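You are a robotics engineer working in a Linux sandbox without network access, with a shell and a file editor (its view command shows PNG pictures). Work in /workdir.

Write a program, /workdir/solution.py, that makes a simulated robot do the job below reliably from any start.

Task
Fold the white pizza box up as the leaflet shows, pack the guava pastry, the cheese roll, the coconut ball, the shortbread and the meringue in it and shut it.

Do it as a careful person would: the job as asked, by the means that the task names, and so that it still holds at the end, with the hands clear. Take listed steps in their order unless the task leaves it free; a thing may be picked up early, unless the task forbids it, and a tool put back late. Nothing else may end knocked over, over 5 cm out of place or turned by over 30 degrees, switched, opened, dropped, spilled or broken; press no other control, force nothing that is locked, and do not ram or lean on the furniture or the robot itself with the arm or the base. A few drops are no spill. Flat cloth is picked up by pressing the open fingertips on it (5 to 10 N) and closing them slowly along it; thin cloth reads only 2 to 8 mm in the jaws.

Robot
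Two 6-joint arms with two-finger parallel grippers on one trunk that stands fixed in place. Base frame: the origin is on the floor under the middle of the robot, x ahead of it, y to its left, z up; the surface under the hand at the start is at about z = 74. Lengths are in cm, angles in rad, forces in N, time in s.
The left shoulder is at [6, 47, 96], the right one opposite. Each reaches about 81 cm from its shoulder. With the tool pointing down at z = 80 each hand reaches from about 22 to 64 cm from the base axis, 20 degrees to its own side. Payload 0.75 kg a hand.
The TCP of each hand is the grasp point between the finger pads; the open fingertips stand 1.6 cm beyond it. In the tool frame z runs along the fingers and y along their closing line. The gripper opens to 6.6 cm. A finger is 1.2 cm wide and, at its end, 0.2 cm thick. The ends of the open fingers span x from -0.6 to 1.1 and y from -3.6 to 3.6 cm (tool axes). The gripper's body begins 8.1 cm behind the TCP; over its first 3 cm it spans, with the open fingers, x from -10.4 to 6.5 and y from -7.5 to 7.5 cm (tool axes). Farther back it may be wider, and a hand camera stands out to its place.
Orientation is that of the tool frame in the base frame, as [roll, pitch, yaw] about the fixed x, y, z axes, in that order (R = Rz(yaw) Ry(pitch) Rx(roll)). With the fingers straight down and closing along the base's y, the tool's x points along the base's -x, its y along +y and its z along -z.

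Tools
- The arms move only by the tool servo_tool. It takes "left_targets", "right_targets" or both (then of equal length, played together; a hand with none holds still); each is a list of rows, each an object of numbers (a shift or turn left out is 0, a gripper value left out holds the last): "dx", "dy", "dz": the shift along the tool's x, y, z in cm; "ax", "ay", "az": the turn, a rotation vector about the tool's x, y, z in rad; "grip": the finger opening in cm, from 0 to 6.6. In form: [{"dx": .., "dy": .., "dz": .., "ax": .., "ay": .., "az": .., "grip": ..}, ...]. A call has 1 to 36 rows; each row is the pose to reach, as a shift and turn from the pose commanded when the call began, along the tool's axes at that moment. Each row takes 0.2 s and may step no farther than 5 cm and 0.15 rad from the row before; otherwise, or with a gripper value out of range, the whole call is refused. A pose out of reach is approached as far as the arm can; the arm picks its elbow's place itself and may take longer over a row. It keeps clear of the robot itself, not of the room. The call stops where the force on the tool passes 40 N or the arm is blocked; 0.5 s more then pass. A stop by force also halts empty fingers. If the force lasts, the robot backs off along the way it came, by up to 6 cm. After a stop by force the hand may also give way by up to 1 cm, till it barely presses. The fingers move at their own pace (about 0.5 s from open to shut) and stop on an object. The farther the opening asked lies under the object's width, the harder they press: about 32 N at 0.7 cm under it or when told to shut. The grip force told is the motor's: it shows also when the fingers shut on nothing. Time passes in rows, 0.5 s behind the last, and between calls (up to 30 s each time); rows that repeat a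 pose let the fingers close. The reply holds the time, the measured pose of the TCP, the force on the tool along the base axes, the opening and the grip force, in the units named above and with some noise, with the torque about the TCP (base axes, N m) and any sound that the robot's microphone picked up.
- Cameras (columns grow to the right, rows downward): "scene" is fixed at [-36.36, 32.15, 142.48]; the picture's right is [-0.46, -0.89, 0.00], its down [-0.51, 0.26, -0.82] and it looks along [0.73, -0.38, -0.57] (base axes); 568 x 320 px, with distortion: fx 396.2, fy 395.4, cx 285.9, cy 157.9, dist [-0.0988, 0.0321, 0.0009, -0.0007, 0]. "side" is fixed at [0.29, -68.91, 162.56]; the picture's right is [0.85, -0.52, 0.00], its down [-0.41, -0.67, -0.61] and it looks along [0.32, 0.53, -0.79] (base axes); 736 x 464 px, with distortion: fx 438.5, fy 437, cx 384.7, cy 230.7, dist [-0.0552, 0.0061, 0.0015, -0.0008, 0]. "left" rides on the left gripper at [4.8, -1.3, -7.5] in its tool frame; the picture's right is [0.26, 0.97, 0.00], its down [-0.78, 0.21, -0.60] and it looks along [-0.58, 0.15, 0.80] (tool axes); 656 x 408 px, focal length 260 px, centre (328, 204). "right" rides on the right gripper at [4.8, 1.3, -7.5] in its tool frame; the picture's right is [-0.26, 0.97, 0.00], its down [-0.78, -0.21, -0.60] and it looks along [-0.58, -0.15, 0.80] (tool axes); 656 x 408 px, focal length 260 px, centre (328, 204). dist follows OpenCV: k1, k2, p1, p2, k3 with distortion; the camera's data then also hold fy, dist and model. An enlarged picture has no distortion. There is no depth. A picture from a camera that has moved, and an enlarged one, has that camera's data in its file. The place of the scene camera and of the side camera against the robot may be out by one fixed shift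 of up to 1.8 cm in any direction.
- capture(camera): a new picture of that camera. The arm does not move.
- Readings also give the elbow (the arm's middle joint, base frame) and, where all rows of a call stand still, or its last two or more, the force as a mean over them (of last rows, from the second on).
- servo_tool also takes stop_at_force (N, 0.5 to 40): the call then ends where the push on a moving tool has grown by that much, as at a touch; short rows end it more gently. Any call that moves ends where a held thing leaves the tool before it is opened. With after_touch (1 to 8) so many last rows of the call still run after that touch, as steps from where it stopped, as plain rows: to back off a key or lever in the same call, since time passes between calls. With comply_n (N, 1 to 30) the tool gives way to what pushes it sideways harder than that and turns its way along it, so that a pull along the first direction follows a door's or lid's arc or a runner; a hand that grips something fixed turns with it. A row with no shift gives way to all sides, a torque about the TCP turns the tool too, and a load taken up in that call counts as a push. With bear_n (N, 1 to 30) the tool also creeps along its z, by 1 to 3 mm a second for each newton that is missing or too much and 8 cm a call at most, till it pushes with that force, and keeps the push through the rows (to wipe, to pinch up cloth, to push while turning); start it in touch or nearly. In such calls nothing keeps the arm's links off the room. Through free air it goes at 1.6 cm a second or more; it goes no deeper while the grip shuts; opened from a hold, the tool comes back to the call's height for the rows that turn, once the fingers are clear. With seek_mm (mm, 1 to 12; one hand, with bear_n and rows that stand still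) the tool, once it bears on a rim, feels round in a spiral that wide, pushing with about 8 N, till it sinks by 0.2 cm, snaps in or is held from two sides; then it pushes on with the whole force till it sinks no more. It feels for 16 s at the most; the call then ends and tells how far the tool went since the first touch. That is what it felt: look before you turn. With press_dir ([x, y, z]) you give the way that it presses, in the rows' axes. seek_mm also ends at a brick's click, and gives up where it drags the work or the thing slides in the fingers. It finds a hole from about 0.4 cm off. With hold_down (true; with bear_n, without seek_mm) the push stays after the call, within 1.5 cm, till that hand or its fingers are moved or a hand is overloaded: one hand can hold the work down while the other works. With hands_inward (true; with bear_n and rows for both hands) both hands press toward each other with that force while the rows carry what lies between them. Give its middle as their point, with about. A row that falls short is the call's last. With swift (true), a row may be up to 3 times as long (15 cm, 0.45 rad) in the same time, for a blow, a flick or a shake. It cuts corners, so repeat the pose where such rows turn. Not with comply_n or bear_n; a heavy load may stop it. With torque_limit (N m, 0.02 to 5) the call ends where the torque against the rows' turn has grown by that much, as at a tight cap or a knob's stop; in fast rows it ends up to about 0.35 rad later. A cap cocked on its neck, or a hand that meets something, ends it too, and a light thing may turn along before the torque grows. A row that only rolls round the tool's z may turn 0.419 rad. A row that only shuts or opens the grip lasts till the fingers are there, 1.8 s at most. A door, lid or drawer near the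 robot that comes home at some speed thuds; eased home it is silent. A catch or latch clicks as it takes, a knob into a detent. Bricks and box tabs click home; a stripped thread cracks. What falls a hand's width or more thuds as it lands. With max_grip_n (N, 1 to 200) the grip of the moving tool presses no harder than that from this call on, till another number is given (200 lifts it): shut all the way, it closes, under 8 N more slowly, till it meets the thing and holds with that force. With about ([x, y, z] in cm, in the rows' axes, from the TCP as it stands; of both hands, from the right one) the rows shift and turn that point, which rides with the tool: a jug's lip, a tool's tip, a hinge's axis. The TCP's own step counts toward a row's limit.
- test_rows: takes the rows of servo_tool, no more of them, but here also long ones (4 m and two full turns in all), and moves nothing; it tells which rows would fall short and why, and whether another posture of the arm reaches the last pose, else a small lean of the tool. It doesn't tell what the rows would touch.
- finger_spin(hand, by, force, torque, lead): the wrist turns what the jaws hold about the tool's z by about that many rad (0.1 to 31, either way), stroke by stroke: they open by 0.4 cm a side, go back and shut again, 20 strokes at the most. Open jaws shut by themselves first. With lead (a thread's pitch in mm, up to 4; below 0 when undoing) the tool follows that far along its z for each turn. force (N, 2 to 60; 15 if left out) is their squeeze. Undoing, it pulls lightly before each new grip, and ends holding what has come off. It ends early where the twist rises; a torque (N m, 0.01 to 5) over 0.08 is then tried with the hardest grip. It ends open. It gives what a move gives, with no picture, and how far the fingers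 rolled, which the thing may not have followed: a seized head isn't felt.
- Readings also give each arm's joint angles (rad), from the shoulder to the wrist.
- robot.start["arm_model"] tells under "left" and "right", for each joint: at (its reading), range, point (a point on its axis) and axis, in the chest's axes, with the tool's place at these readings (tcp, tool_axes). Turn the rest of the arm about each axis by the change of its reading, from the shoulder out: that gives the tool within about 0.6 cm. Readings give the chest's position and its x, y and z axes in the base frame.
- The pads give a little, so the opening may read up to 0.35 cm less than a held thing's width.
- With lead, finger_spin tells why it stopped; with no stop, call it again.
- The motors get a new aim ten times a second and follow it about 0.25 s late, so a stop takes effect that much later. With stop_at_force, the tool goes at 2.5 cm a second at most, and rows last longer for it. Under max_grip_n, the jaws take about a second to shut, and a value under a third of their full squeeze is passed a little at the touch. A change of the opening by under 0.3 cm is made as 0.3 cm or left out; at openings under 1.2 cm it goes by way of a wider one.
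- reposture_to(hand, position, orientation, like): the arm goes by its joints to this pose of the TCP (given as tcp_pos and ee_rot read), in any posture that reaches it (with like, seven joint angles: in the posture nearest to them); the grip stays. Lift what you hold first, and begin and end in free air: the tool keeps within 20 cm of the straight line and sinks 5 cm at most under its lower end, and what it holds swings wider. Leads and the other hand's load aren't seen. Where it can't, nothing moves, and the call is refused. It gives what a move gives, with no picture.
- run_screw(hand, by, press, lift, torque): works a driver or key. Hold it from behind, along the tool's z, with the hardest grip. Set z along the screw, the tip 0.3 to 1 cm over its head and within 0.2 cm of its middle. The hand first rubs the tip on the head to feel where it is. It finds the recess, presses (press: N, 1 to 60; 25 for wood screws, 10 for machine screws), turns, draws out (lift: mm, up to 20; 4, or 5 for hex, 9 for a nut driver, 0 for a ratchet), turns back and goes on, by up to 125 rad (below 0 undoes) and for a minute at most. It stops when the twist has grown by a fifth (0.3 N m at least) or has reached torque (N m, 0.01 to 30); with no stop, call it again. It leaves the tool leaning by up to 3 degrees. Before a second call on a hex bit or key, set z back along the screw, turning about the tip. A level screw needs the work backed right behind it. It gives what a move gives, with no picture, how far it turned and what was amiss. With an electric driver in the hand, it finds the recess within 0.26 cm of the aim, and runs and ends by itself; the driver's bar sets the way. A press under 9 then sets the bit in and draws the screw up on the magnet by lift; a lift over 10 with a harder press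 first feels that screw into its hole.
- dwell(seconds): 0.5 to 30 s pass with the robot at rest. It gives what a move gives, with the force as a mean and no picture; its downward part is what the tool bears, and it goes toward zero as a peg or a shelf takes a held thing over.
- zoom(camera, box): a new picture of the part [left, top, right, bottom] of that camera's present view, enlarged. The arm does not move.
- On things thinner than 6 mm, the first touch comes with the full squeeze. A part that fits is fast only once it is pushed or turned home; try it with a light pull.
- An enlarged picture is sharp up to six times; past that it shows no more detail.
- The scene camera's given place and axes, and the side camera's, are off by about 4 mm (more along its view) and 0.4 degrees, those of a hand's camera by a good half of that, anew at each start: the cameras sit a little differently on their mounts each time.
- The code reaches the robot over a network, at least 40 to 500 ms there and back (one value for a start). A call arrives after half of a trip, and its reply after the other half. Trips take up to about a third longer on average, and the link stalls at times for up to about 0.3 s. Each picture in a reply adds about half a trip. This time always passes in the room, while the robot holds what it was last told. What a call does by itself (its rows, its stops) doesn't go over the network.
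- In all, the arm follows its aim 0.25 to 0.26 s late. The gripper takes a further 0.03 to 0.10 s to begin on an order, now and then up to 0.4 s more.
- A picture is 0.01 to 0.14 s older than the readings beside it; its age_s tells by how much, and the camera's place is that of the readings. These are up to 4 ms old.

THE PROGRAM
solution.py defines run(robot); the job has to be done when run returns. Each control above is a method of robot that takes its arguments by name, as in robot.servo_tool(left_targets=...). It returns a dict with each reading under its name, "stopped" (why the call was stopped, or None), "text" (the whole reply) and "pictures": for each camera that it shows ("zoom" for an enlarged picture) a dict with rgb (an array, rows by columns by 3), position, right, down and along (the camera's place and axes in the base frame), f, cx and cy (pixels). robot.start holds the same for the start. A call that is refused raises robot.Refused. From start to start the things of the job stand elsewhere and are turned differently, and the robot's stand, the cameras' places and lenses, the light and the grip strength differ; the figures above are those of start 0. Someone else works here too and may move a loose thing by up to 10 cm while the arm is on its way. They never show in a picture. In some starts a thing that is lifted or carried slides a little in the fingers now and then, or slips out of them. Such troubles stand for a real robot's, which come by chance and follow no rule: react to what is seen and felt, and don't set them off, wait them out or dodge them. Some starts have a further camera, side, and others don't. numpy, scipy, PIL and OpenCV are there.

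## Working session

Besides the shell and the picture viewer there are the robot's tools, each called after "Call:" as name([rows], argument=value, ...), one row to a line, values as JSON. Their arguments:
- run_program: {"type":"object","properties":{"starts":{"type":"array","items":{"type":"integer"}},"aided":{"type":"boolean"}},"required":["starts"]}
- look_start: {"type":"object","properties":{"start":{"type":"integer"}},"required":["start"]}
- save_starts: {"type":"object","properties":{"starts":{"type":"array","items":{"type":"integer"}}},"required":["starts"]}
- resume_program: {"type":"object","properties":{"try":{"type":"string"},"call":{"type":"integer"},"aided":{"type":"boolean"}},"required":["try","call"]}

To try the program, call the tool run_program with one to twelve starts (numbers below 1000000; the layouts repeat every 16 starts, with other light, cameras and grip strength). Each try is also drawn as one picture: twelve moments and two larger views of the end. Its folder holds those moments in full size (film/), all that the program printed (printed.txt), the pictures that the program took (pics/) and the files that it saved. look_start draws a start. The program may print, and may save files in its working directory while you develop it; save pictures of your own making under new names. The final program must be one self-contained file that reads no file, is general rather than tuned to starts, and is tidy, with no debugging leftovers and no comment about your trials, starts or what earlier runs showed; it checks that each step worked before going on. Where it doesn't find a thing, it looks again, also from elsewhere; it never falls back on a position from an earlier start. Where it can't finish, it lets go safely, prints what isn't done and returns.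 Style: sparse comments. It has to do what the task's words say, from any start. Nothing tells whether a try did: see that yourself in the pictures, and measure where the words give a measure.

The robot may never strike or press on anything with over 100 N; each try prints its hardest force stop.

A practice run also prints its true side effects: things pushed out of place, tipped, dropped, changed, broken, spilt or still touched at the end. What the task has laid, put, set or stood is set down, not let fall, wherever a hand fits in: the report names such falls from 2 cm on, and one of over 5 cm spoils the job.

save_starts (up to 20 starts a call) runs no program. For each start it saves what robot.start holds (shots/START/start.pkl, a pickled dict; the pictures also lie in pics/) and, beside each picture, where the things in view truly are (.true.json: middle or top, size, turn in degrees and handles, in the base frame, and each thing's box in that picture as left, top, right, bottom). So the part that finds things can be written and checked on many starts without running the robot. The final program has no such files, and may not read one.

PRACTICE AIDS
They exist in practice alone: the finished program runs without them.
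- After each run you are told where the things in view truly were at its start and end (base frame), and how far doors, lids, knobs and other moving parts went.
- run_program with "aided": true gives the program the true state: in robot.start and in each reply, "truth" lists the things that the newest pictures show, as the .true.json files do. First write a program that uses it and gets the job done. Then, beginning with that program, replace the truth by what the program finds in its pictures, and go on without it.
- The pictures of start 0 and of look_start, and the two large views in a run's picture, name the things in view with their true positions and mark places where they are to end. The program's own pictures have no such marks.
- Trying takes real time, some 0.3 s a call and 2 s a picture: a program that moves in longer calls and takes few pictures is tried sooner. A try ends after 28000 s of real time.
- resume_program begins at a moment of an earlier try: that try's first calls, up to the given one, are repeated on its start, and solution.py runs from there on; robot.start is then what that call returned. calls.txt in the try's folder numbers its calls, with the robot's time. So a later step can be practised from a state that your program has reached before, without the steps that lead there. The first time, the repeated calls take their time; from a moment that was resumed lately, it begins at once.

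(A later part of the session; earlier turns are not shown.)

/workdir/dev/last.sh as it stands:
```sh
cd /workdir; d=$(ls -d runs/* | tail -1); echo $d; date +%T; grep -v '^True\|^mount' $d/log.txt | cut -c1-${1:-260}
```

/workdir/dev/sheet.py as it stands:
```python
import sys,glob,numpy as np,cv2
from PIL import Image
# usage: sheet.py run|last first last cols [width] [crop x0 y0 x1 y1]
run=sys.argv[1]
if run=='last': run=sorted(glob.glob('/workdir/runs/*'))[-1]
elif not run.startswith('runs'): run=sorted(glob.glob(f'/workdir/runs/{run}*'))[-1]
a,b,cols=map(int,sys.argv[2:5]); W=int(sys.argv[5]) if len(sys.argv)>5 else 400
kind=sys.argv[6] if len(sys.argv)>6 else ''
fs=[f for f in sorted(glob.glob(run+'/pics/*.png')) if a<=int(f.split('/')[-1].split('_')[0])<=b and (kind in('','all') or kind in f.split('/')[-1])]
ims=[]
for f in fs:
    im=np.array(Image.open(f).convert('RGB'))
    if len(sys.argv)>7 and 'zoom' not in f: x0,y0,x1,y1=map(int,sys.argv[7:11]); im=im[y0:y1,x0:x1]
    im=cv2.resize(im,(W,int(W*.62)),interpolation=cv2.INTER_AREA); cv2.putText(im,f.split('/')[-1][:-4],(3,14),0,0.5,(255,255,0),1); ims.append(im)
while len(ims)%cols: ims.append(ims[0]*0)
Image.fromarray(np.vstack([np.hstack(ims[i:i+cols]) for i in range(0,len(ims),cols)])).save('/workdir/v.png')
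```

```bash
sh /workdir/dev/last.sh; cd /workdir; python3 dev/sheet.py last 14 60 3 500
```

```text
runs/011_start11
06:30:26
touch     #14 tips [10.38  0.11  0.61] [16.94  0.1   0.03] err [0.1 0.1 0.2] F [-6. -4.  3.] w 6.59 0.0 box (42.0, -26.5, -12, 74.1, 0) {} 
push      #15 tips [ 9.12 -0.12  0.57] [15.68 -0.18  0.05] err [ 0.6 -0.1  0.2] F [10.  5. -1.] w 6.59 0.0 box (41.7, -26.5, -11, 74.2, 0) {} 
press     #16 tips [ 9.32 -0.16  0.33] [15.75 -0.19 -0.02] err [ 0.5 -0.2  1. ] F [ 1. -2. 15.] w 6.44 0.0 box (41.7, -26.5, -11, 74.2, 0) {} 
close     #17 tips [ 9.8  -0.13  0.28] [15.7  -0.16  0.02] err [ 0.8 -0.1  0.9] F [ 5.  1. 11.] w 5.9 5.7 box (41.8, -26.5, -11, 74.1, 0) {} 
close     #18 tips [ 9.8  -0.13  0.28] [15.7  -0.16  0.02] err [ 0.8 -0.1  0.9] F [ 4.  1. 12.] w 5.9 5.2 box (41.8, -26.5, -11, 74.1, 0) {} 
tilt-2    #19 tips [ 9.82 -0.12  0.3 ] [15.72 -0.16  0.18] err [ 0.8 -0.1  0.9] F [8. 3. 6.] w 5.9 5.5 box (41.8, -26.5, -11, 74.1, 0) {'side+': 2} 
tilt0     #20 tips [ 9.78 -0.16  0.25] [15.68 -0.2   0.31] err [ 0.7 -0.2  0.9] F [7. 2. 7.] w 5.9 5.0 box (41.8, -26.5, -11, 74.1, 0) {'side+': 4} 
tilt3     #21 tips [ 9.79 -0.14  0.29] [15.65 -0.18  0.69] err [ 0.7 -0.2  0.9] F [7. 2. 5.] w 5.87 4.8 box (41.8, -26.5, -11, 74.1, 0) {'side+': 8} 
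tilt6     #22 tips [10.35  0.34  0.34] [14.21  0.34  0.8 ] err [0.3 0.3 0.9] F [1. 0. 3.] w 3.89 0.1 box (42.0, -26.4, -11, 74.1, 0) {} 
tilt12    #23 tips [11.86  0.33  0.36] [12.28  0.33  0.46] err [0.1 0.3 0.6] F [ 0.  0. -0.] w 0.43 0.0 box (42.9, -26.2, -13, 74.1, 0) {} 
tilt20    #24 tips [12.3   0.24  0.26] [12.3   0.24  0.26] err [0.3 0.2 0.8] F [3. 2. 5.] w 0.0 13.3 box (43.1, -26.2, -13, 74.1, 0) {} 
tilt30    #25 tips [12.51  0.33  0.31] [12.51  0.33  0.31] err [0.5 0.3 0.9] F [2. 2. 3.] w 0.0 13.0 box (43.2, -26.1, -13, 74.1, 0) {} 
open      #27 tips [8.42 0.14 0.41] [14.15  0.11  3.67] err [-0.   0.1 -0.2] F [ 4.  4. -5.] w 6.59 0.1 box (39.6, -25.8, -11, 74.1, 0) {} 
up        #30 tips [10.17 -0.03  7.91] [16.76 -0.04  7.88] err [-0.1 -0.  -0.1] F [-8. -5.  0.] w 6.59 0.1 box (39.6, -25.8, -11, 74.1, 0) {} 
96.2725281715393
```

View /workdir/v.png

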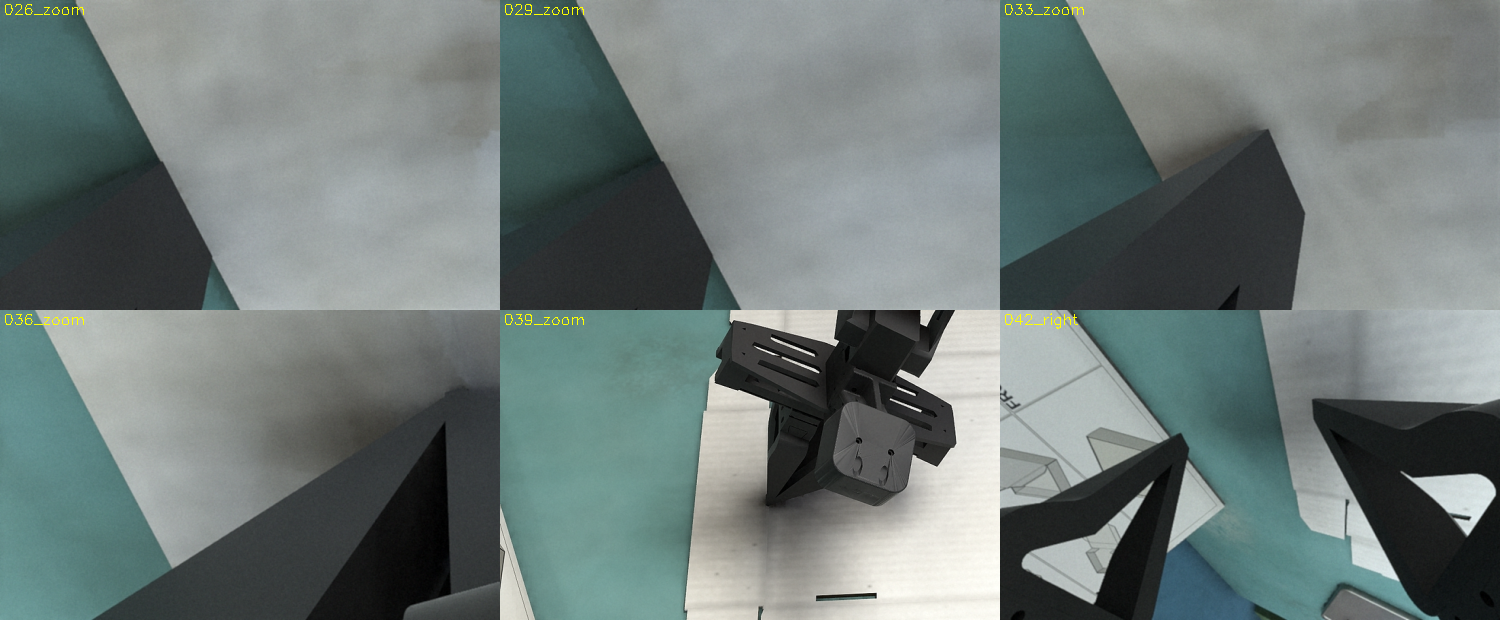

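```bash
cd /workdir; ls; wc -l dev/*.py; cat solution.py
```

```text
all_scene.png
dev
pics
runs
shots
solution.py
start0
v.png
   20 dev/an1.py
   38 dev/an2.py
   19 dev/an3.py
  104 dev/arm.py
   29 dev/base0.py
   61 dev/dbg.py
   42 dev/fingerfit.py
   37 dev/fit0.py
  192 dev/model.py
  286 dev/rig.py
   16 dev/sheet.py
   29 dev/util.py
  873 total
import sys; sys.path.insert(0,'/workdir/dev')
from dbg import *
def run(robot):
    g=restore(robot,'009','a'); t0=time.time()
    def pinch(a,w,xin=10.3,z=0.28,y=0,grip=None):
        R=rv([0,-np.radians(a),0]); p=np.array([xin,y,z])+R@[w/2,0,0]
        return hand(g,p,90,(0,-a,0)),w if grip is None else grip
    g.move('right',[pinch(-5,6.6,z=0.4)],0.4); state(g,'touch')
    g.move('right',[pinch(-5,6.6,z=0.4,xin=8.5)],0.3); state(g,'push')
    g.move('right',[pinch(-3.5,6.6,z=-0.6,xin=8.7)],0.3); state(g,'press'); 
    for k in range(2):
        g.move('right',[pinch(-3.5,6.6,z=-0.6,xin=8.7,grip=0)]*2,0.4,0.02,max_grip_n=5); state(g,'close')
    robot.zoom(camera='right',box=[200,120,330,200])
    for a in(-2,0,3,6,12,20,30):
        w=g.arms['right'].opening
        g.move('right',[pinch(a,w,z=-0.6,xin=8.7+(6.6-w)/2,grip=0)],0.4,0.02); state(g,f'tilt{a}'); 
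        if a in(0,6,20): robot.zoom(camera='right',box=[200,120,330,200])
    snap(g,'side',[13,0,3])
    g.move('right',[pinch(30,5.6,z=0.8,xin=8.9,grip=6.6)]*3); state(g,'open')
    g.move('right',[pinch(30,6.6,z=4)]); g.picture('right'); g.move('right',[pinch(0,6.6,z=8)]); state(g,'up')
    log(time.time()-t0)
```

```bash
cd /workdir/dev; cat model.py arm.py
```

```text
import numpy as np
import cv2
from scipy.spatial.transform import Rotation as Rot

THICK = 0.28
UP = np.array([0.0, 0.0, 1.0])


def rv(v):
    return Rot.from_rotvec(v).as_matrix()


def rvec(R):
    return Rot.from_matrix(R).as_rotvec()


def frame(R=np.eye(3), p=(0, 0, 0)):
    T = np.eye(4)
    T[:3, :3], T[:3, 3] = R, p
    return T


def apply(T, P):
    return np.asarray(P, float) @ T[:3, :3].T + T[:3, 3]


def turn_about(point, vec):
    R = rv(vec)
    return frame(R, np.asarray(point, float) - R @ np.asarray(point, float))


def both(half):
    return half + [(-x, y) for x, y in half[::-1]]


def make_panels():
    """name: (parent, point on the crease, way the panel lies from it, flat outline)"""
    p = {
        'base': (None, (0, 0), (0, 1), both([(11.15, -9.65), (11.15, 9.65)])),
        'front': ('base', (0, 9.65), (0, 1), both([(11.25, 9.65), (11.25, 14.45)])),
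        'top': ('front', (0, 14.45), (0, 1), both([(10.87, 14.45), (10.85, 15.14)])),
        'inner': ('top', (0, 15.14), (0, 1), both([(10.85, 15.14), (10.55, 19.72)])),
        'back': ('base', (0, -9.65), (0, -1), both([(11.15, -14.45), (11.15, -9.65)])),
        'lid': ('back', (0, -14.45), (0, -1), both([(10.7, -32.78), (10.7, -14.45)])),
        'flap': ('lid', (0, -32.78), (0, -1), both([(9.03, -36.9), (10.22, -32.78)])),
    }
    wing = [(10.7, -32.22), (14.7, -30.7), (14.7, -19.55), (13.95, -18.0), (13.1, -16.75),
            (12.25, -15.85), (11.45, -15.3), (10.7, -15.12)]
    front_ear = [(11.45, 9.32), (15.73, 9.32), (15.73, 13.27), (14.7, 15.3), (11.45, 15.3)]
    back_ear = [(11.45, -14.95), (14.75, -14.95), (15.73, -12.95), (15.73, -9.32), (11.45, -9.32)]
    side = [(11.15, -9.38), (15.95, -9.38), (15.95, 9.38), (11.15, 9.38)]
    for s, n in ((1, '+'), (-1, '-')):
        def put(poly):
            return [(s * x, y) for x, y in poly[::s]]
        p['side' + n] = ('base', (s * 11.15, 0), (s, 0), put(side))
        p['fear' + n] = ('side' + n, (s * 13.6, 9.32), (0, 1), put(front_ear))
        p['bear' + n] = ('side' + n, (s * 13.6, -9.32), (0, -1), put(back_ear))
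        p['wing' + n] = ('lid', (s * 10.65, -23.6), (s, 0), put(wing))
    return p


PANELS = make_panels()
SLOTS = [[(s * x, y) for x, y in [(4.34, 8.75), (4.34, 9.2), (7.96, 9.2), (7.96, 8.75)][::s]]
         for s in (1, -1)]


def panel_frames(folds):
    """Where each panel's flat coordinates lie in the box frame, for folds in degrees."""
    F = {'base': frame(p=(0, 0, THICK / 2))}
    for name, (parent, point, way, _) in PANELS.items():
        if parent:
            axis = np.array([way[1], -way[0], 0.0]) * np.radians(folds.get(name, 0.0))
            F[name] = F[parent] @ turn_about((*point, 0), axis)
    return F


def make_prisms():
    out = {}
    for name, (_, _, _, poly) in PANELS.items():
        a = np.array(poly)
        d = np.roll(a, -1, 0) - a
        n = np.c_[d[:, 1], -d[:, 0], 0 * d[:, 0]] / np.linalg.norm(d, axis=1)[:, None]
        out[name] = (np.vstack([UP, -UP, n]), np.r_[THICK / 2, THICK / 2, (n[:, :2] * a).sum(1)])
    return out


PRISMS = make_prisms()


def cast(F, eye, rays):
    """Depth, panel number and face normal where each ray meets the box."""
    depth = np.full(len(rays), np.inf)
    which = np.full(len(rays), -1)
    face = np.zeros(len(rays), int)
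    normal = np.zeros((len(rays), 3))
    for k, (name, (n, d)) in enumerate(PRISMS.items()):
        n = n @ F[name][:3, :3].T
        gap = d + n @ (F[name][:3, 3] - eye)
        rate = rays @ n.T
        t = gap / np.where(abs(rate) < 1e-9, 1e-9, rate)
        entry = np.where(rate < 0, t, -np.inf)
        near, far = entry.max(1), np.where(rate >= 0, t, np.inf).min(1)
        hit = (near < far) & (near > 0) & (near < depth)
        depth[hit], which[hit], face[hit] = near[hit], k, entry.argmax(1)[hit]
        normal[hit] = n[face[hit]]
    return depth, which, face, normal


def make_samples(step=0.45):
    names, pts, outs, slot = [], [], [], []
    polys = [(n, v[3], False) for n, v in PANELS.items()] + [('base', s, True) for s in SLOTS]
    for name, poly, is_slot in polys:
        a = np.array(poly)
        for p, q in zip(a, np.roll(a, -1, 0)):
            length = np.linalg.norm(q - p)
            n = max(1, int(length / step))
            for u in (np.arange(n) + 0.5) / n:
                names.append(name)
                pts.append([*(p + u * (q - p)), 0])
                outs.append([(q - p)[1] / length, -(q - p)[0] / length, 0])
                slot.append(is_slot)
    index = np.array([list(PANELS).index(n) for n in names])
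    return index, np.array(pts), np.array(outs), np.array(slot)


S_PANEL, S_POINT, S_OUT, S_SLOT = make_samples()


class View:
    """A picture with its camera; pose is the camera's frame (right, down, along)."""

    def __init__(self, pic):
        self.rgb = np.asarray(pic['rgb'])
        self.h, self.w = self.rgb.shape[:2]
        self.K = np.array([[pic['f'], 0, pic['cx'] - 0.5],
                           [0, pic.get('fy', pic['f']), pic['cy'] - 0.5], [0, 0, 1.0]])
        self.dist = np.array(pic['dist'] if pic.get('dist') is not None else np.zeros(5), float)
        axes = np.c_[pic['right'], pic['down'], pic['along']]
        self.pose = frame(Rot.from_matrix(axes).as_matrix(), pic['position'])

    def project(self, pose, P):
        Q = (np.asarray(P, float) - pose[:3, 3]) @ pose[:3, :3]
        z = np.maximum(Q[..., 2], 1e-3)
        x, y = Q[..., 0] / z, Q[..., 1] / z
        k1, k2, p1, p2, k3 = self.dist
        r = np.minimum(x * x + y * y, 2.0)
        g = 1 + r * (k1 + r * (k2 + r * k3))
        x, y = x * g + 2 * p1 * x * y + p2 * (r + 2 * x * x), y * g + p1 * (r + 2 * y * y) + 2 * p2 * x * y
        return np.stack([self.K[0, 2] + self.K[0, 0] * x, self.K[1, 2] + self.K[1, 1] * y], -1)

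    def rays(self, pose, uv):
        xy = cv2.undistortPoints(np.asarray(uv, float).reshape(-1, 1, 2), self.K, self.dist)[:, 0]
        d = np.c_[xy, np.ones(len(xy))] @ pose[:3, :3].T
        return d / np.linalg.norm(d, axis=1)[:, None]

    def inside(self, uv, margin=2):
        return ((uv[..., 0] >= margin) & (uv[..., 0] < self.w - 1 - margin)
                & (uv[..., 1] >= margin) & (uv[..., 1] < self.h - 1 - margin))


def place_samples(F, index, local):
    M = np.array([F[n] for n in PANELS])[index]
    return np.einsum('nij,nj->ni', M[:, :3, :3], local) + M[:, :3, 3]


def visible_edges(view, pose, folds):
    """Edge points of the faces that the camera sees: panel, flat place, pixel, normal, kind."""
    F = panel_frames(folds)
    eye = pose[:3, 3]
    facing = np.array([np.sign((eye - F[n][:3, 3]) @ F[n][:3, 2]) for n in PANELS])
    local = S_POINT + np.outer(facing[S_PANEL], UP) * THICK / 2
    P = place_samples(F, S_PANEL, local)
    uv = view.project(pose, P)
    along = view.project(pose, place_samples(F, S_PANEL, local + 0.05 * np.cross(UP, S_OUT))) - uv
    out = view.project(pose, place_samples(F, S_PANEL, local + 0.05 * S_OUT)) - uv
    n = np.c_[along[:, 1], -along[:, 0]] / (np.linalg.norm(along, axis=1)[:, None] + 1e-9)
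    n *= np.sign((n * out).sum(1))[:, None]
    keep = np.flatnonzero(view.inside(uv) & ((P - eye) @ pose[:3, 2] > 2))
    if not len(keep):
        return S_PANEL[keep], local[keep], uv[keep], n[keep], keep
    _, which, face, normal = cast(F, eye, view.rays(pose, uv[keep] - 1.2 * n[keep]))
    d1, _, face1, normal1 = cast(F, eye, view.rays(pose, uv[keep] + 1.2 * n[keep]))
    d2, _, _, _ = cast(F, eye, view.rays(pose, uv[keep] + (2 + view.K[0, 0] * THICK / np.linalg.norm(P[keep] - eye, axis=1))[:, None] * n[keep]))
    own = (which == S_PANEL[keep]) & (face < 2)
    behind = d1 - np.linalg.norm(P[keep] - eye, axis=1)
    free = np.isinf(d1) | ((face1 >= 2) & np.isinf(d2)) | S_SLOT[keep]
    step = (behind > 1.0) | (face1 >= 2)
    bend = (normal * normal1).sum(1) < 0.8
    kind = np.where(free, 0, np.where(step, 1, np.where(bend, 2, -1)))
    ok = own & (kind >= 0)
    keep = keep[ok]
    return S_PANEL[keep], local[keep], uv[keep], n[keep], kind[ok]
from model import *

TABLE = 74.0
TIP = np.array([0.3, 0.0, 1.6])
DOWN = np.diag([-1.0, 1.0, -1.0])
JOINTS = [0, 1, 3, 4, 5, 6]
MOUNT = {'left': frame(rv([-0.543, -0.418, 1.264]), [4.76, -1.258, -7.504]),
         'right': frame(rv([-0.448, -0.582, 1.760]), [4.775, 1.262, -7.464])}


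def inv(T):
    return frame(T[:3, :3].T, -T[:3, :3].T @ T[:3, 3])


def gap(A, B):
    """Shift and turn that take pose A to pose B, in the outer frame's axes."""
    return np.r_[B[:3, 3] - A[:3, 3], rvec(B[:3, :3] @ A[:3, :3].T)]


def nudge(T, d):
    return frame(rv(d[3:]) @ T[:3, :3], T[:3, 3] + d[:3])


class Arm:
    """Kinematics of one arm. Poses are those of the point between the fingertips."""

    def __init__(self, side, start):
        m = start['arm_model'][side]
        chest = frame(np.array(start['chest axes']).T, start['chest position'])
        self.side = side
        self.at = np.array(m['at'])[JOINTS]
        self.range = np.array(m['range'])[JOINTS]
        self.point = apply(chest, np.array(m['point'])[JOINTS])
        self.axis = np.array(m['axis'])[JOINTS] @ chest[:3, :3].T
        self.axis /= np.linalg.norm(self.axis, axis=1)[:, None]
        self.cross = [np.cross(np.eye(3), a) for a in self.axis]
        self.home = chest @ frame(Rot.from_matrix(np.array(m['tool_axes']).T).as_matrix(), m['tcp'])
        self.cal = np.zeros(15)
        self.band = np.radians([0.2, 0.55, 0.5, 0.25, 0.2, 0.35])
        self.bias = np.zeros(6)
        self.way = np.zeros(6)
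        self.doubt = np.tile(np.diag(np.radians([0.4, 0.15]) ** 2), (6, 1, 1))
        self.read(start)
        self.aim = self.q.copy()
        self.sent = self.chain(self.q)[0]
        self.grip = self.opening

    def chain(self, q):
        R, p = np.eye(3), np.zeros(3)
        axes, points = np.zeros((6, 3)), np.zeros((6, 3))
        for i, a in enumerate(q - self.at):
            axes[i], points[i] = R @ self.axis[i], R @ self.point[i] + p
            K = self.cross[i]
            R = R @ (np.eye(3) + np.sin(a) * K + (1 - np.cos(a)) * K @ K)
            p = points[i] - R @ self.point[i]
        T = frame(R, p) @ self.home
        return T, np.vstack([np.cross(axes, T[:3, 3] - points).T, axes.T]), points

    def invert(self, T, q, steps=12):
        for _ in range(steps):
            now, J, _ = self.chain(q)
            e = gap(now, T) * [1, 1, 1, 20, 20, 20]
            if e @ e < 1e-5:
                break
            J = J * np.array([1, 1, 1, 20, 20, 20])[:, None]
            step = np.linalg.solve(J.T @ J + 0.05 * np.eye(6), J.T @ e)
            q = q + step / max(1.0, abs(step).max() / 0.4)
        return q, np.linalg.norm(e)

    def read(self, reply):
        s = self.side
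        T = frame(Rot.from_euler('xyz', reply[s + '_ee_rot']).as_matrix(), reply[s + '_tcp_pos'])
        joints = np.array(reply[s + '_joint angles'])[JOINTS]
        self.q = (joints + self.invert(T, joints)[0]) / 2
        self.opening = reply[s + '_opening']
        self.force = np.array(reply[s + '_wrist_force'])

    def tool(self, q, cal=None):
        cal = self.cal if cal is None else cal
        return frame(p=cal[12:]) @ self.chain(q + cal[:6])[0]

    def camera(self, cal=None):
        cal = self.cal if cal is None else cal
        return self.tool(self.q, cal) @ nudge(MOUNT[self.side], np.r_[cal[6:9], cal[9:12]])

    def pose(self, q=None):
        return self.tool(self.q if q is None else q) @ frame(p=TIP)

    def solve(self, T, q, steps=12):
        q, miss = self.invert(frame(p=-self.cal[12:]) @ T @ frame(p=-TIP), q + self.cal[:6], steps)
        return q - self.cal[:6], miss

    def allows(self, q):
        return bool((q > self.range[:, 0] + 0.04).all() and (q < self.range[:, 1] - 0.04).all() and q[2] > 0.36)

    def posture(self, T):
        """Joint angles for a pose with the elbow up and the wrist not flipped, or None."""
        wrist = T[:3, 3] - 21.6 * T[:3, 2] - self.point[1]
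        swing = np.arctan2(wrist[1], wrist[0]) * np.sign(self.axis[0][2])
        q = np.array([swing, 0.3, 1.3, 0.0, 1.5, 0.0])
        q[5] = rvec(self.pose(q)[:3, :3].T @ T[:3, :3])[2]
        q, miss = self.solve(T, q, 40)
        q[5] = (q[5] + np.pi) % (2 * np.pi) - np.pi
        return q if miss < 0.1 and self.allows(q) else None
```

```bash
cd /workdir/dev; cat rig.py dbg.py
```

```text
from arm import *
import time

FOLDS = [n for n in PANELS if n != 'base']
CAL = {'right': slice(0, 15), 'left': slice(15, 30)}
CAM = {'scene': slice(30, 36), 'side': slice(36, 42)}
BOX, FOLD = slice(42, 45), slice(45, 45 + len(FOLDS))


def sample(img, uv):
    uv = uv.astype(np.float32)
    return cv2.remap(img, uv[..., 0], uv[..., 1], cv2.INTER_LINEAR, borderMode=cv2.BORDER_REPLICATE)


def finger_edges(opening):
    rows = []
    a, b = np.array([0.8, opening / 2 + 0.015, 1.6]), np.array([-0.21, opening / 2 + 0.015, 1.6])
    for s in (1, -1):
        for p, d, u in ((a, b - a, np.linspace(0.25, 0.75, 6)),
                        (b, [-1.747, 0.471, -5], np.linspace(0.08, 0.85, 14)),
                        (a + [0, 0.15, 0], [0.989, 2.234, -5], np.linspace(0.08, 0.6, 12))):
            rows.append(np.c_[p + np.outer(u, d), np.tile(d, (len(u), 1))] * [1, s, 1, 1, s, 1])
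    return np.vstack(rows)


def finger_mask(view, mount, opening):
    mask = np.zeros((view.h, view.w), np.uint8)
    for s in (1, -1):
        pts = [(x, s * (opening / 2 + y), z) for z, xs, ys in
               ((1.6, (-0.21, 0.8), (0, 0.2)), (-3.0, (-1.85, 1.75), (0.4, 2.3)),
                (-5.0, (-2.7, 2.5), (0.6, 3.1)), (-7.5, (-2.7, 2.0), (0.6, 3.1)))
               for x in xs for y in ys]
        uv = np.clip(view.project(mount, pts), -3000, 3000)
        cv2.fillConvexPoly(mask, cv2.convexHull(uv.astype(np.int32)), 1)
    return cv2.dilate(mask, np.ones((7, 7), np.uint8))


class Edges:
    """Edge strengths of a picture along given normals."""

    def __init__(self, view, mask=None):
        rgb = cv2.GaussianBlur(view.rgb.astype(np.float32), (0, 0), 0.7)
        white = rgb.min(2)
        top = np.percentile(white, 98)
        self.view = view
        self.white = (white / top).astype(np.float32)
        self.hidden = (np.zeros_like(white) if mask is None else mask).astype(np.float32)
        dark = (rgb.max(2) < 0.3 * top).astype(np.uint8)
        dark = cv2.morphologyEx(dark, cv2.MORPH_OPEN, np.ones((7, 7), np.uint8))
        self.hidden = np.maximum(self.hidden, cv2.dilate(dark, np.ones((3, 3), np.uint8)))

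    def profile(self, uv, n, kind, reach):
        s = np.arange(-reach - 2, reach + 2.01, 0.5)
        pts = uv[:, None] + s[None, :, None] * n[:, None]
        w = sample(self.white, pts)
        inner, outer = w[:, 2:-6], w[:, 6:-2]
        g = (inner - outer) / np.maximum(np.maximum(inner, outer), 0.4)
        g = np.where(kind[:, None] == 0, g, abs(g) * 2)
        seen = (sample(self.hidden, pts[:, 4:-4]) < 0.1) & self.view.inside(pts[:, 4:-4])
        return s[4:-4], np.where(seen & (w[:, :-8] > 0.3), np.minimum(g, 0.35) + 0.05 * g, 0), seen

    def match(self, uv, n, kind, reach):
        s, g, seen = self.profile(uv, n, kind, reach)
        k = np.clip((g * np.exp(-0.5 * (s / reach) ** 2)).argmax(1), 1, len(s) - 2)
        r = np.arange(len(k))
        wide = sample(self.white, uv[:, None] + (s[k][:, None] + np.arange(-2.5, 2.6, 0.5))[..., None] * n[:, None])
        slope = wide[:, :-1] - wide[:, 1:]
        slope = np.maximum(slope * np.sign(slope[:, 3:7].sum(1))[:, None], 0) ** 2 + 1e-9
        off = s[k] + slope @ np.arange(-2.25, 2.3, 0.5) / slope.sum(1)
        return off, g[r, k] > 0.08, seen[:, len(s) // 2]


class Rig:
    def __init__(self, robot):
        self.robot = robot
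        self.arms = {s: Arm(s, robot.start) for s in CAL}
        self.x = np.zeros(FOLD.stop)
        arm = [0.02, 0.01, 0.01, 0.06, 0.06, 0.06] + [0.2] * 3 + [0.004] * 3
        self.P = np.diag(np.square(arm + [0.01, 0.01, 0.3] + arm + [1.0, 1.0, 0.3]
                                   + ([1.5] * 3 + [0.008] * 3) * 2 + [1.5, 1.5, 0.05] + [0.1] * len(FOLDS)))
        self.reply = robot.start

    def box(self, x=None):
        bx, by, turn = (self.x if x is None else x)[BOX]
        return frame(rv([0, 0, turn]), [bx, by, TABLE])

    @property
    def folds(self):
        return dict(zip(FOLDS, self.x[FOLD]))

    def expect(self, name, angle, spread):
        i = FOLD.start + FOLDS.index(name)
        self.x[i] = angle
        self.P[i, :] = self.P[:, i] = 0
        self.P[i, i] = spread ** 2

    def loosen(self, shift, turn):
        self.P[BOX, BOX] += np.diag([shift, shift, turn]) ** 2

    def store(self, x, P):
        self.x, self.P = x, (P + P.T) / 2
        for s, arm in self.arms.items():
            arm.cal = x[CAL[s]]

    def eye(self, camera, view, x):
        if camera in CAL:
            return inv(self.box(x)) @ self.arms[camera].camera(x[CAL[camera]])
        return inv(self.box(x)) @ nudge(view.pose, x[CAM[camera]])

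    def picture(self, camera):
        return View(self.robot.capture(camera=camera)['pictures'][camera])

    def fit_mount(self, side, view):
        arm, part = self.arms[side], slice(CAL[side].start + 6, CAL[side].start + 12)
        E = finger_edges(arm.opening)
        value = cv2.GaussianBlur(view.rgb.astype(np.float32).max(2), (0, 0), 0.6)
        d, prior = self.x[part].copy(), np.linalg.inv(self.P[part, part])
        for reach in (16, 8, 4, 3):
            def pixels(d, pts=E[:, :3]):
                return view.project(nudge(MOUNT[side], d), pts)
            uv = pixels(d)
            t = pixels(d, E[:, :3] + 0.01 * E[:, 3:]) - uv
            n = np.c_[t[:, 1], -t[:, 0]] / np.linalg.norm(t, axis=1)[:, None]
            core = np.repeat(pixels(d, [[0, s * (arm.opening / 2 + 0.5), -1] for s in (1, -1)]), len(E) // 2, 0)
            n *= np.sign(((uv - core) * n).sum(1))[:, None]
            s = np.arange(-reach - 1, reach + 1.01, 0.25)
            p = sample(value, uv[:, None] + s[None, :, None] * n[:, None])
            g = np.where(p[:, :-8] < 110, p[:, 8:] - p[:, :-8], 0)
            ok = (g.max(1) > 30) & view.inside(uv)
            target = uv + s[4:-4][g.argmax(1)][:, None] * n
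            for _ in range(3):
                e = ((pixels(d) - target) * n).sum(1)
                J = np.stack([((pixels(d + h) - pixels(d)) * n).sum(1) / 1e-4 for h in 1e-4 * np.eye(6)], 1)
                scale = max(0.6, reach / 5)
                w = ok / (scale ** 2 + e ** 2) * 0.3
                H = J.T @ (J * w[:, None]) + prior
                d = d - np.linalg.solve(H, J.T @ (w * e) + prior @ (d - self.x[part]))
        if (ok & (abs(e) < 1)).sum() < 30:
            return False
        self.x[part] = d
        self.P[part, part] = np.linalg.inv(H) + np.diag([0.03] * 3 + [0.0] * 3) ** 2
        self.store(self.x, self.P)
        return True

    def fit(self, camera, view, reaches=(24, 16, 10, 6, 4, 3)):
        """Fit the box to one picture; gives the new state, its covariance and the match."""
        mask = None
        if camera in CAL:
            arm = self.arms[camera]
            mask = finger_mask(view, nudge(MOUNT[camera], arm.cal[6:12]), arm.opening)
        edges = Edges(view, mask)
        pose0, folds0 = self.eye(camera, view, self.x), self.x[FOLD]
        m = 6 + len(FOLDS)
        G = np.zeros((m, len(self.x)))
        G[6:, FOLD] = np.eye(len(FOLDS))
        for i in np.r_[CAL.get(camera) or CAM[camera], BOX]:
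            x = self.x.copy()
            x[i] += 1e-5
            G[:6, i] = gap(pose0, self.eye(camera, view, x)) / 1e-5
        S = G @ self.P @ G.T + np.diag([0.04] * 3 + [0.0015] * 3 + [0.3] * len(FOLDS)) ** 2
        prior, y = np.linalg.inv(S), np.zeros(m)
        free = list(range(6)) + [i for i in range(6, m) if S[i, i] > 0.5]

        def unpack(y):
            return nudge(pose0, y[:6]), dict(zip(FOLDS, folds0 + y[6:]))

        for reach in reaches:
            index, local, uv, n, kind = visible_edges(view, *unpack(y))
            if len(index) < 10:
                return None
            off, found, seen = edges.match(uv, n, kind, reach)
            target = uv + off[:, None] * n

            def misfit(y):
                pose, folds = unpack(y)
                return ((view.project(pose, place_samples(panel_frames(folds), index, local)) - target) * n).sum(1)

            e = misfit(y)
            J = np.zeros((len(e), m))
            for i in free:
                J[:, i] = (misfit(y + 1e-4 * np.eye(m)[i]) - e) / 1e-4
            scale, step = max(0.7, reach / 4), np.zeros(m)
            for _ in range(5):
                w = found * np.where(kind == 0, 0.3, 0.15) / (1 + ((e + J @ step) / scale) ** 2) ** 2 / scale ** 2
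                H = J.T @ (J * w[:, None]) + prior
                step = -np.linalg.solve(H, J.T @ (w * e) + prior @ y)
            y, e = y + step, e + J @ step
        gain = self.P @ G.T @ prior
        good = found & (abs(e) < 1.5)
        outline = seen & (kind == 0)
        return dict(x=self.x + gain @ y, P=self.P - gain @ (S - np.linalg.inv(H)) @ gain.T,
                    count=int(good.sum()), share=(good & outline).sum() / max(1, outline.sum()),
                    surprise=float(y @ prior @ y), pose=unpack(y)[0], folds=unpack(y)[1])

    def look(self, camera, view=None):
        view = view or self.picture(camera)
        f = self.fit(camera, view)
        self.seen = (view, f)
        if f and f['count'] > 30 and f['share'] > 0.6:
            self.store(f['x'], f['P'])
            return True
        return False

    def plan(self, arm, path, speed=2.5, spin=0.11):
        """Joint angles and openings, row by row, through (pose, opening) pairs."""
        rows, q, last, grip = [], arm.aim, arm.pose(arm.aim), arm.grip
        for T, opening in path:
            d = gap(last, T)
            n = max(1, int(np.ceil(max(np.linalg.norm(d[:3]) / speed, np.linalg.norm(d[3:]) / spin) - 0.01)))
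            opening = grip if opening is None else opening
            for u in np.arange(1, n + 1) / n:
                q, miss = arm.solve(nudge(last, d * u), q)
                if miss > 0.1 or not arm.allows(q):
                    raise OutOfReach(f'{arm.side} hand: {T[:3, 3].round(1)} {q.round(2)} {miss:.2f}')
                rows.append((q, grip + (opening - grip) * u))
            last, grip = T, opening
        return rows

    def send(self, plans, **options):
        """Play joint rows, leading each joint by its friction band."""
        total = max(len(p) for p in plans.values())
        for first in range(0, total, 34):
            targets, last = {}, {}
            for side, rows in plans.items():
                arm, out = self.arms[side], []
                previous = arm.sent
                for k in range(first, min(first + 34, total)):
                    q, grip = rows[min(k, len(rows) - 1)]
                    arm.way = np.clip(arm.way + (q - arm.aim) / np.radians(0.15), -1, 1)
                    T = arm.chain(q + arm.bias + arm.band * arm.way)[0]
                    arm.aim, arm.grip = q, grip
                    d = gap(np.eye(4), inv(arm.sent) @ T)
                    out.append(dict(zip(('dx', 'dy', 'dz', 'ax', 'ay', 'az', 'grip'),
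                                        map(float, [*d, np.clip(grip, 0, 6.6)]))))
                targets[side + '_targets'], last[side] = out + out[-1:], T
            self.reply = self.robot.servo_tool(**targets, **options)
            self.trace = getattr(self, 'trace', [])
            for side, arm in self.arms.items():
                arm.read(self.reply)
                arm.sent = last.get(side, arm.sent)
                if side in last: self.trace.append((side, arm.aim + arm.bias + arm.band * arm.way, arm.q, arm.way.copy(), arm.aim, arm.force))
            if self.reply['stopped'] or 'out of reach' in self.reply['text']:
                for side in plans:
                    arm = self.arms[side]
                    arm.aim, arm.sent, arm.way = arm.q.copy(), arm.chain(arm.q)[0], np.zeros(6)
                print('stopped', self.reply['stopped'], [l for l in self.reply['text'].split('\n') if 'reach' in l])
                return False
        return True

    def move(self, side, path, speed=2.5, spin=0.11, **options):
        return self.send({side: self.plan(self.arms[side], path, speed, spin)}, **options)

    def travel(self, side, T, opening=None, speed=3.5):
        """Go through free air on a straight line, the wrist turning within its range."""
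        arm = self.arms[side]
        goal = arm.posture(T)
        if goal is None:
            raise OutOfReach(f'{side} hand: {T[:3, 3].round(1)}')
        p0 = arm.pose(arm.aim)[:3, 3]
        n = int(abs(goal - arm.aim)[3:].max() / 0.5) + 1
        path = []
        for u in np.arange(1, n + 1) / n:
            R = arm.pose(arm.aim + u * (goal - arm.aim))[:3, :3]
            path.append((frame(R, p0 + u * (T[:3, 3] - p0)), opening))
        ok = self.move(side, path, speed, 0.125)
        self.learn(side)
        return ok

    def learn(self, side):
        """In free air, what is left between aim and reading is the servo's own error."""
        arm = self.arms[side]
        for j in range(6):
            h = np.array([1.0, arm.way[j]])
            P = arm.doubt[j] + np.diag(np.radians([0.08, 0.02]) ** 2)
            gain = P @ h / (h @ P @ h + np.radians(0.12) ** 2)
            arm.bias[j], arm.band[j] = [arm.bias[j], arm.band[j]] + gain * (arm.aim[j] - arm.q[j])
            arm.doubt[j] = P - np.outer(gain, h @ P)
        arm.band = np.clip(arm.band, 0.001, 0.02)

    def error(self, side):
        arm = self.arms[side]
        return gap(arm.pose(arm.aim), arm.pose())


class OutOfReach(Exception):
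    pass
from rig import *
import pickle
from PIL import Image
np.set_printoptions(precision=2,suppress=True,linewidth=200)
NAMES={'front wall':'front','wall top':'top','inner wall':'inner','back wall':'back','lid':'lid','lid flap':'flap','left side':'side+','right side':'side-','left front ear':'fear+','right front ear':'fear-','left back ear':'bear+','right back ear':'bear-','left lid wing':'wing+','right lid wing':'wing-'}
def tbox(truth):
    for t in truth:
        if t['name']=='white pizza box': return np.array([*t['centre'][:2],np.radians((t['yaw']%360)-180)]),t['centre'][2],t['tilt']
    return None
def tfolds(truth): return {NAMES[t['name'][16:]]:t['now'] for t in truth if 'now' in t and t['name'][16:] in NAMES}
def draw(view,pose,folds={},k=1):
    im=cv2.resize(view.rgb,None,fx=k,fy=k,interpolation=cv2.INTER_CUBIC)
    idx,loc,uv,n,kind=visible_edges(view,pose,folds)
    for p,c in zip(uv,kind): cv2.circle(im,(int((p[0]+.5)*k*8-4),int((p[1]+.5)*k*8-4)),6,[(255,0,0),(0,0,255),(255,0,255)][c],-1,cv2.LINE_AA,3)
    return im
LOG=None
def log(*a):
    global LOG
    LOG=LOG or open('log.txt','w')
    print(*a,file=LOG,flush=True)
def state(g,tag='',side='right'):
    tr=g.reply.get('truth',[]); b=tbox(tr); B=g.box(); a=g.arms[side]
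    log(f'{tag:10s} t={g.reply["clock"]:.0f} tip',apply(inv(B),a.pose()[:3,3]),'err',B[:3,:3].T@g.error(side)[:3],'F',B[:3,:3].T@a.force,'w',a.opening,g.reply[side+'_grip_force'],
        'box',b and (b[0][:2],round(np.degrees(b[0][2])),b[1],b[2]),{k:v for k,v in tfolds(tr).items() if abs(v)>0.5},[l for l in g.reply['text'].split('\n') if 'sound' in l or 'heard' in l or 'click' in l] or '')
def snap(g,cam,at,half=16,name=None):
    v=View(g.robot.start['pictures'][cam]) if not hasattr(g,'cams') else g.cams[cam]
    p=apply(g.box(),at); u=v.project(v.pose,p); r=v.K[0,0]*half/np.linalg.norm(p-v.pose[:3,3]); ry=r*v.h/v.w
    return g.robot.zoom(camera=cam,box=[int(max(0,u[0]-r)),int(max(0,u[1]-ry)),int(min(v.w,u[0]+r)),int(min(v.h,u[1]+ry))])
def hand(g,p,yaw=0,tilt=(0,0,0)):
    return g.box()@frame(rv(np.radians(tilt))@rv([0,0,np.radians(yaw)])@DOWN,p)
def calibrate(g,truth):
    g.x[BOX]=tbox(truth)[0]
    for k,(p,yaw,tilt) in enumerate((([0,-4,18],0,(0,0,0)),([-2,-12,12],90,(0,0,0)),([-6,0,8],90,(10,25,0)),([4,8,9],-90,(-15,-15,0)),([-4,-4,8],0,(0,0,0)))):
        g.travel('right',hand(g,p,yaw,tilt),6.6)
        v=g.picture('right')
        if k==0: log('mount',g.fit_mount('right',v),g.x[6:9])
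        ok=g.look('right',v); f=g.seen[1]
        log(ok,f['count'],round(f['share'],2),round(f['surprise'],1),'dq',np.degrees(g.x[:6]),g.x[6:9],g.x[14:15],g.x[BOX],'qerr',np.degrees(g.arms['right'].q-g.arms['right'].aim),g.arms['right'].way,g.error('right')[:3])

class Counted:
    def __init__(s,robot,n=0): s._r=robot; s.n=n; s.start=robot.start; s.Refused=robot.Refused
    def __getattr__(s,k):
        f=getattr(s._r,k)
        def call(**kw):
            s.n+=1
            return f(**kw)
        return call
def ckpt(g,name):
    d={k:v for k,v in g.__dict__.items() if k not in('robot','seen')}
    d.setdefault('cams',{c:View(p) for c,p in g.robot.start['pictures'].items() if c in CAM})
    pickle.dump((g.robot.n,d),open(f'ck_{name}.pkl','wb')); log('CKPT',name,'call',g.robot.n)
def restore(robot,run,name,cls=None):
    import glob
    n,d=pickle.load(open(glob.glob(f'/workdir/runs/{run}*/ck_{name}.pkl')[0],'rb'))
    cls=cls or Rig; g=cls.__new__(cls); g.__dict__.update(d); g.robot=Counted(robot,n); g.store(g.x,g.P); return g
def state(g,tag='',side='right'):
    tr=g.reply.get('truth',[]); b=tbox(tr); B=g.box(); a=g.arms[side]; T=inv(B)@a.pose()
    known={'clock','chest position','chest axes'}
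    extra=[l for l in g.reply['text'].split('\n') if not l.startswith(('left_','right_','clock','chest','right joints','left joints'))]
    log(f'{tag:9s} #{getattr(g.robot,"n",0)} tips',apply(T,[0,a.opening/2,0]),apply(T,[0,-a.opening/2,0]),'err',(B[:3,:3].T@g.error(side)[:3]).round(1),'F',(B[:3,:3].T@a.force).round(0),'w',a.opening,g.reply[side+'_grip_force'],
        'box',b and (*b[0][:2].tolist(),round(np.degrees(b[0][2])),b[1],b[2]),{k:round(v) for k,v in tfolds(tr).items() if abs(v)>0.5},extra or '')
```

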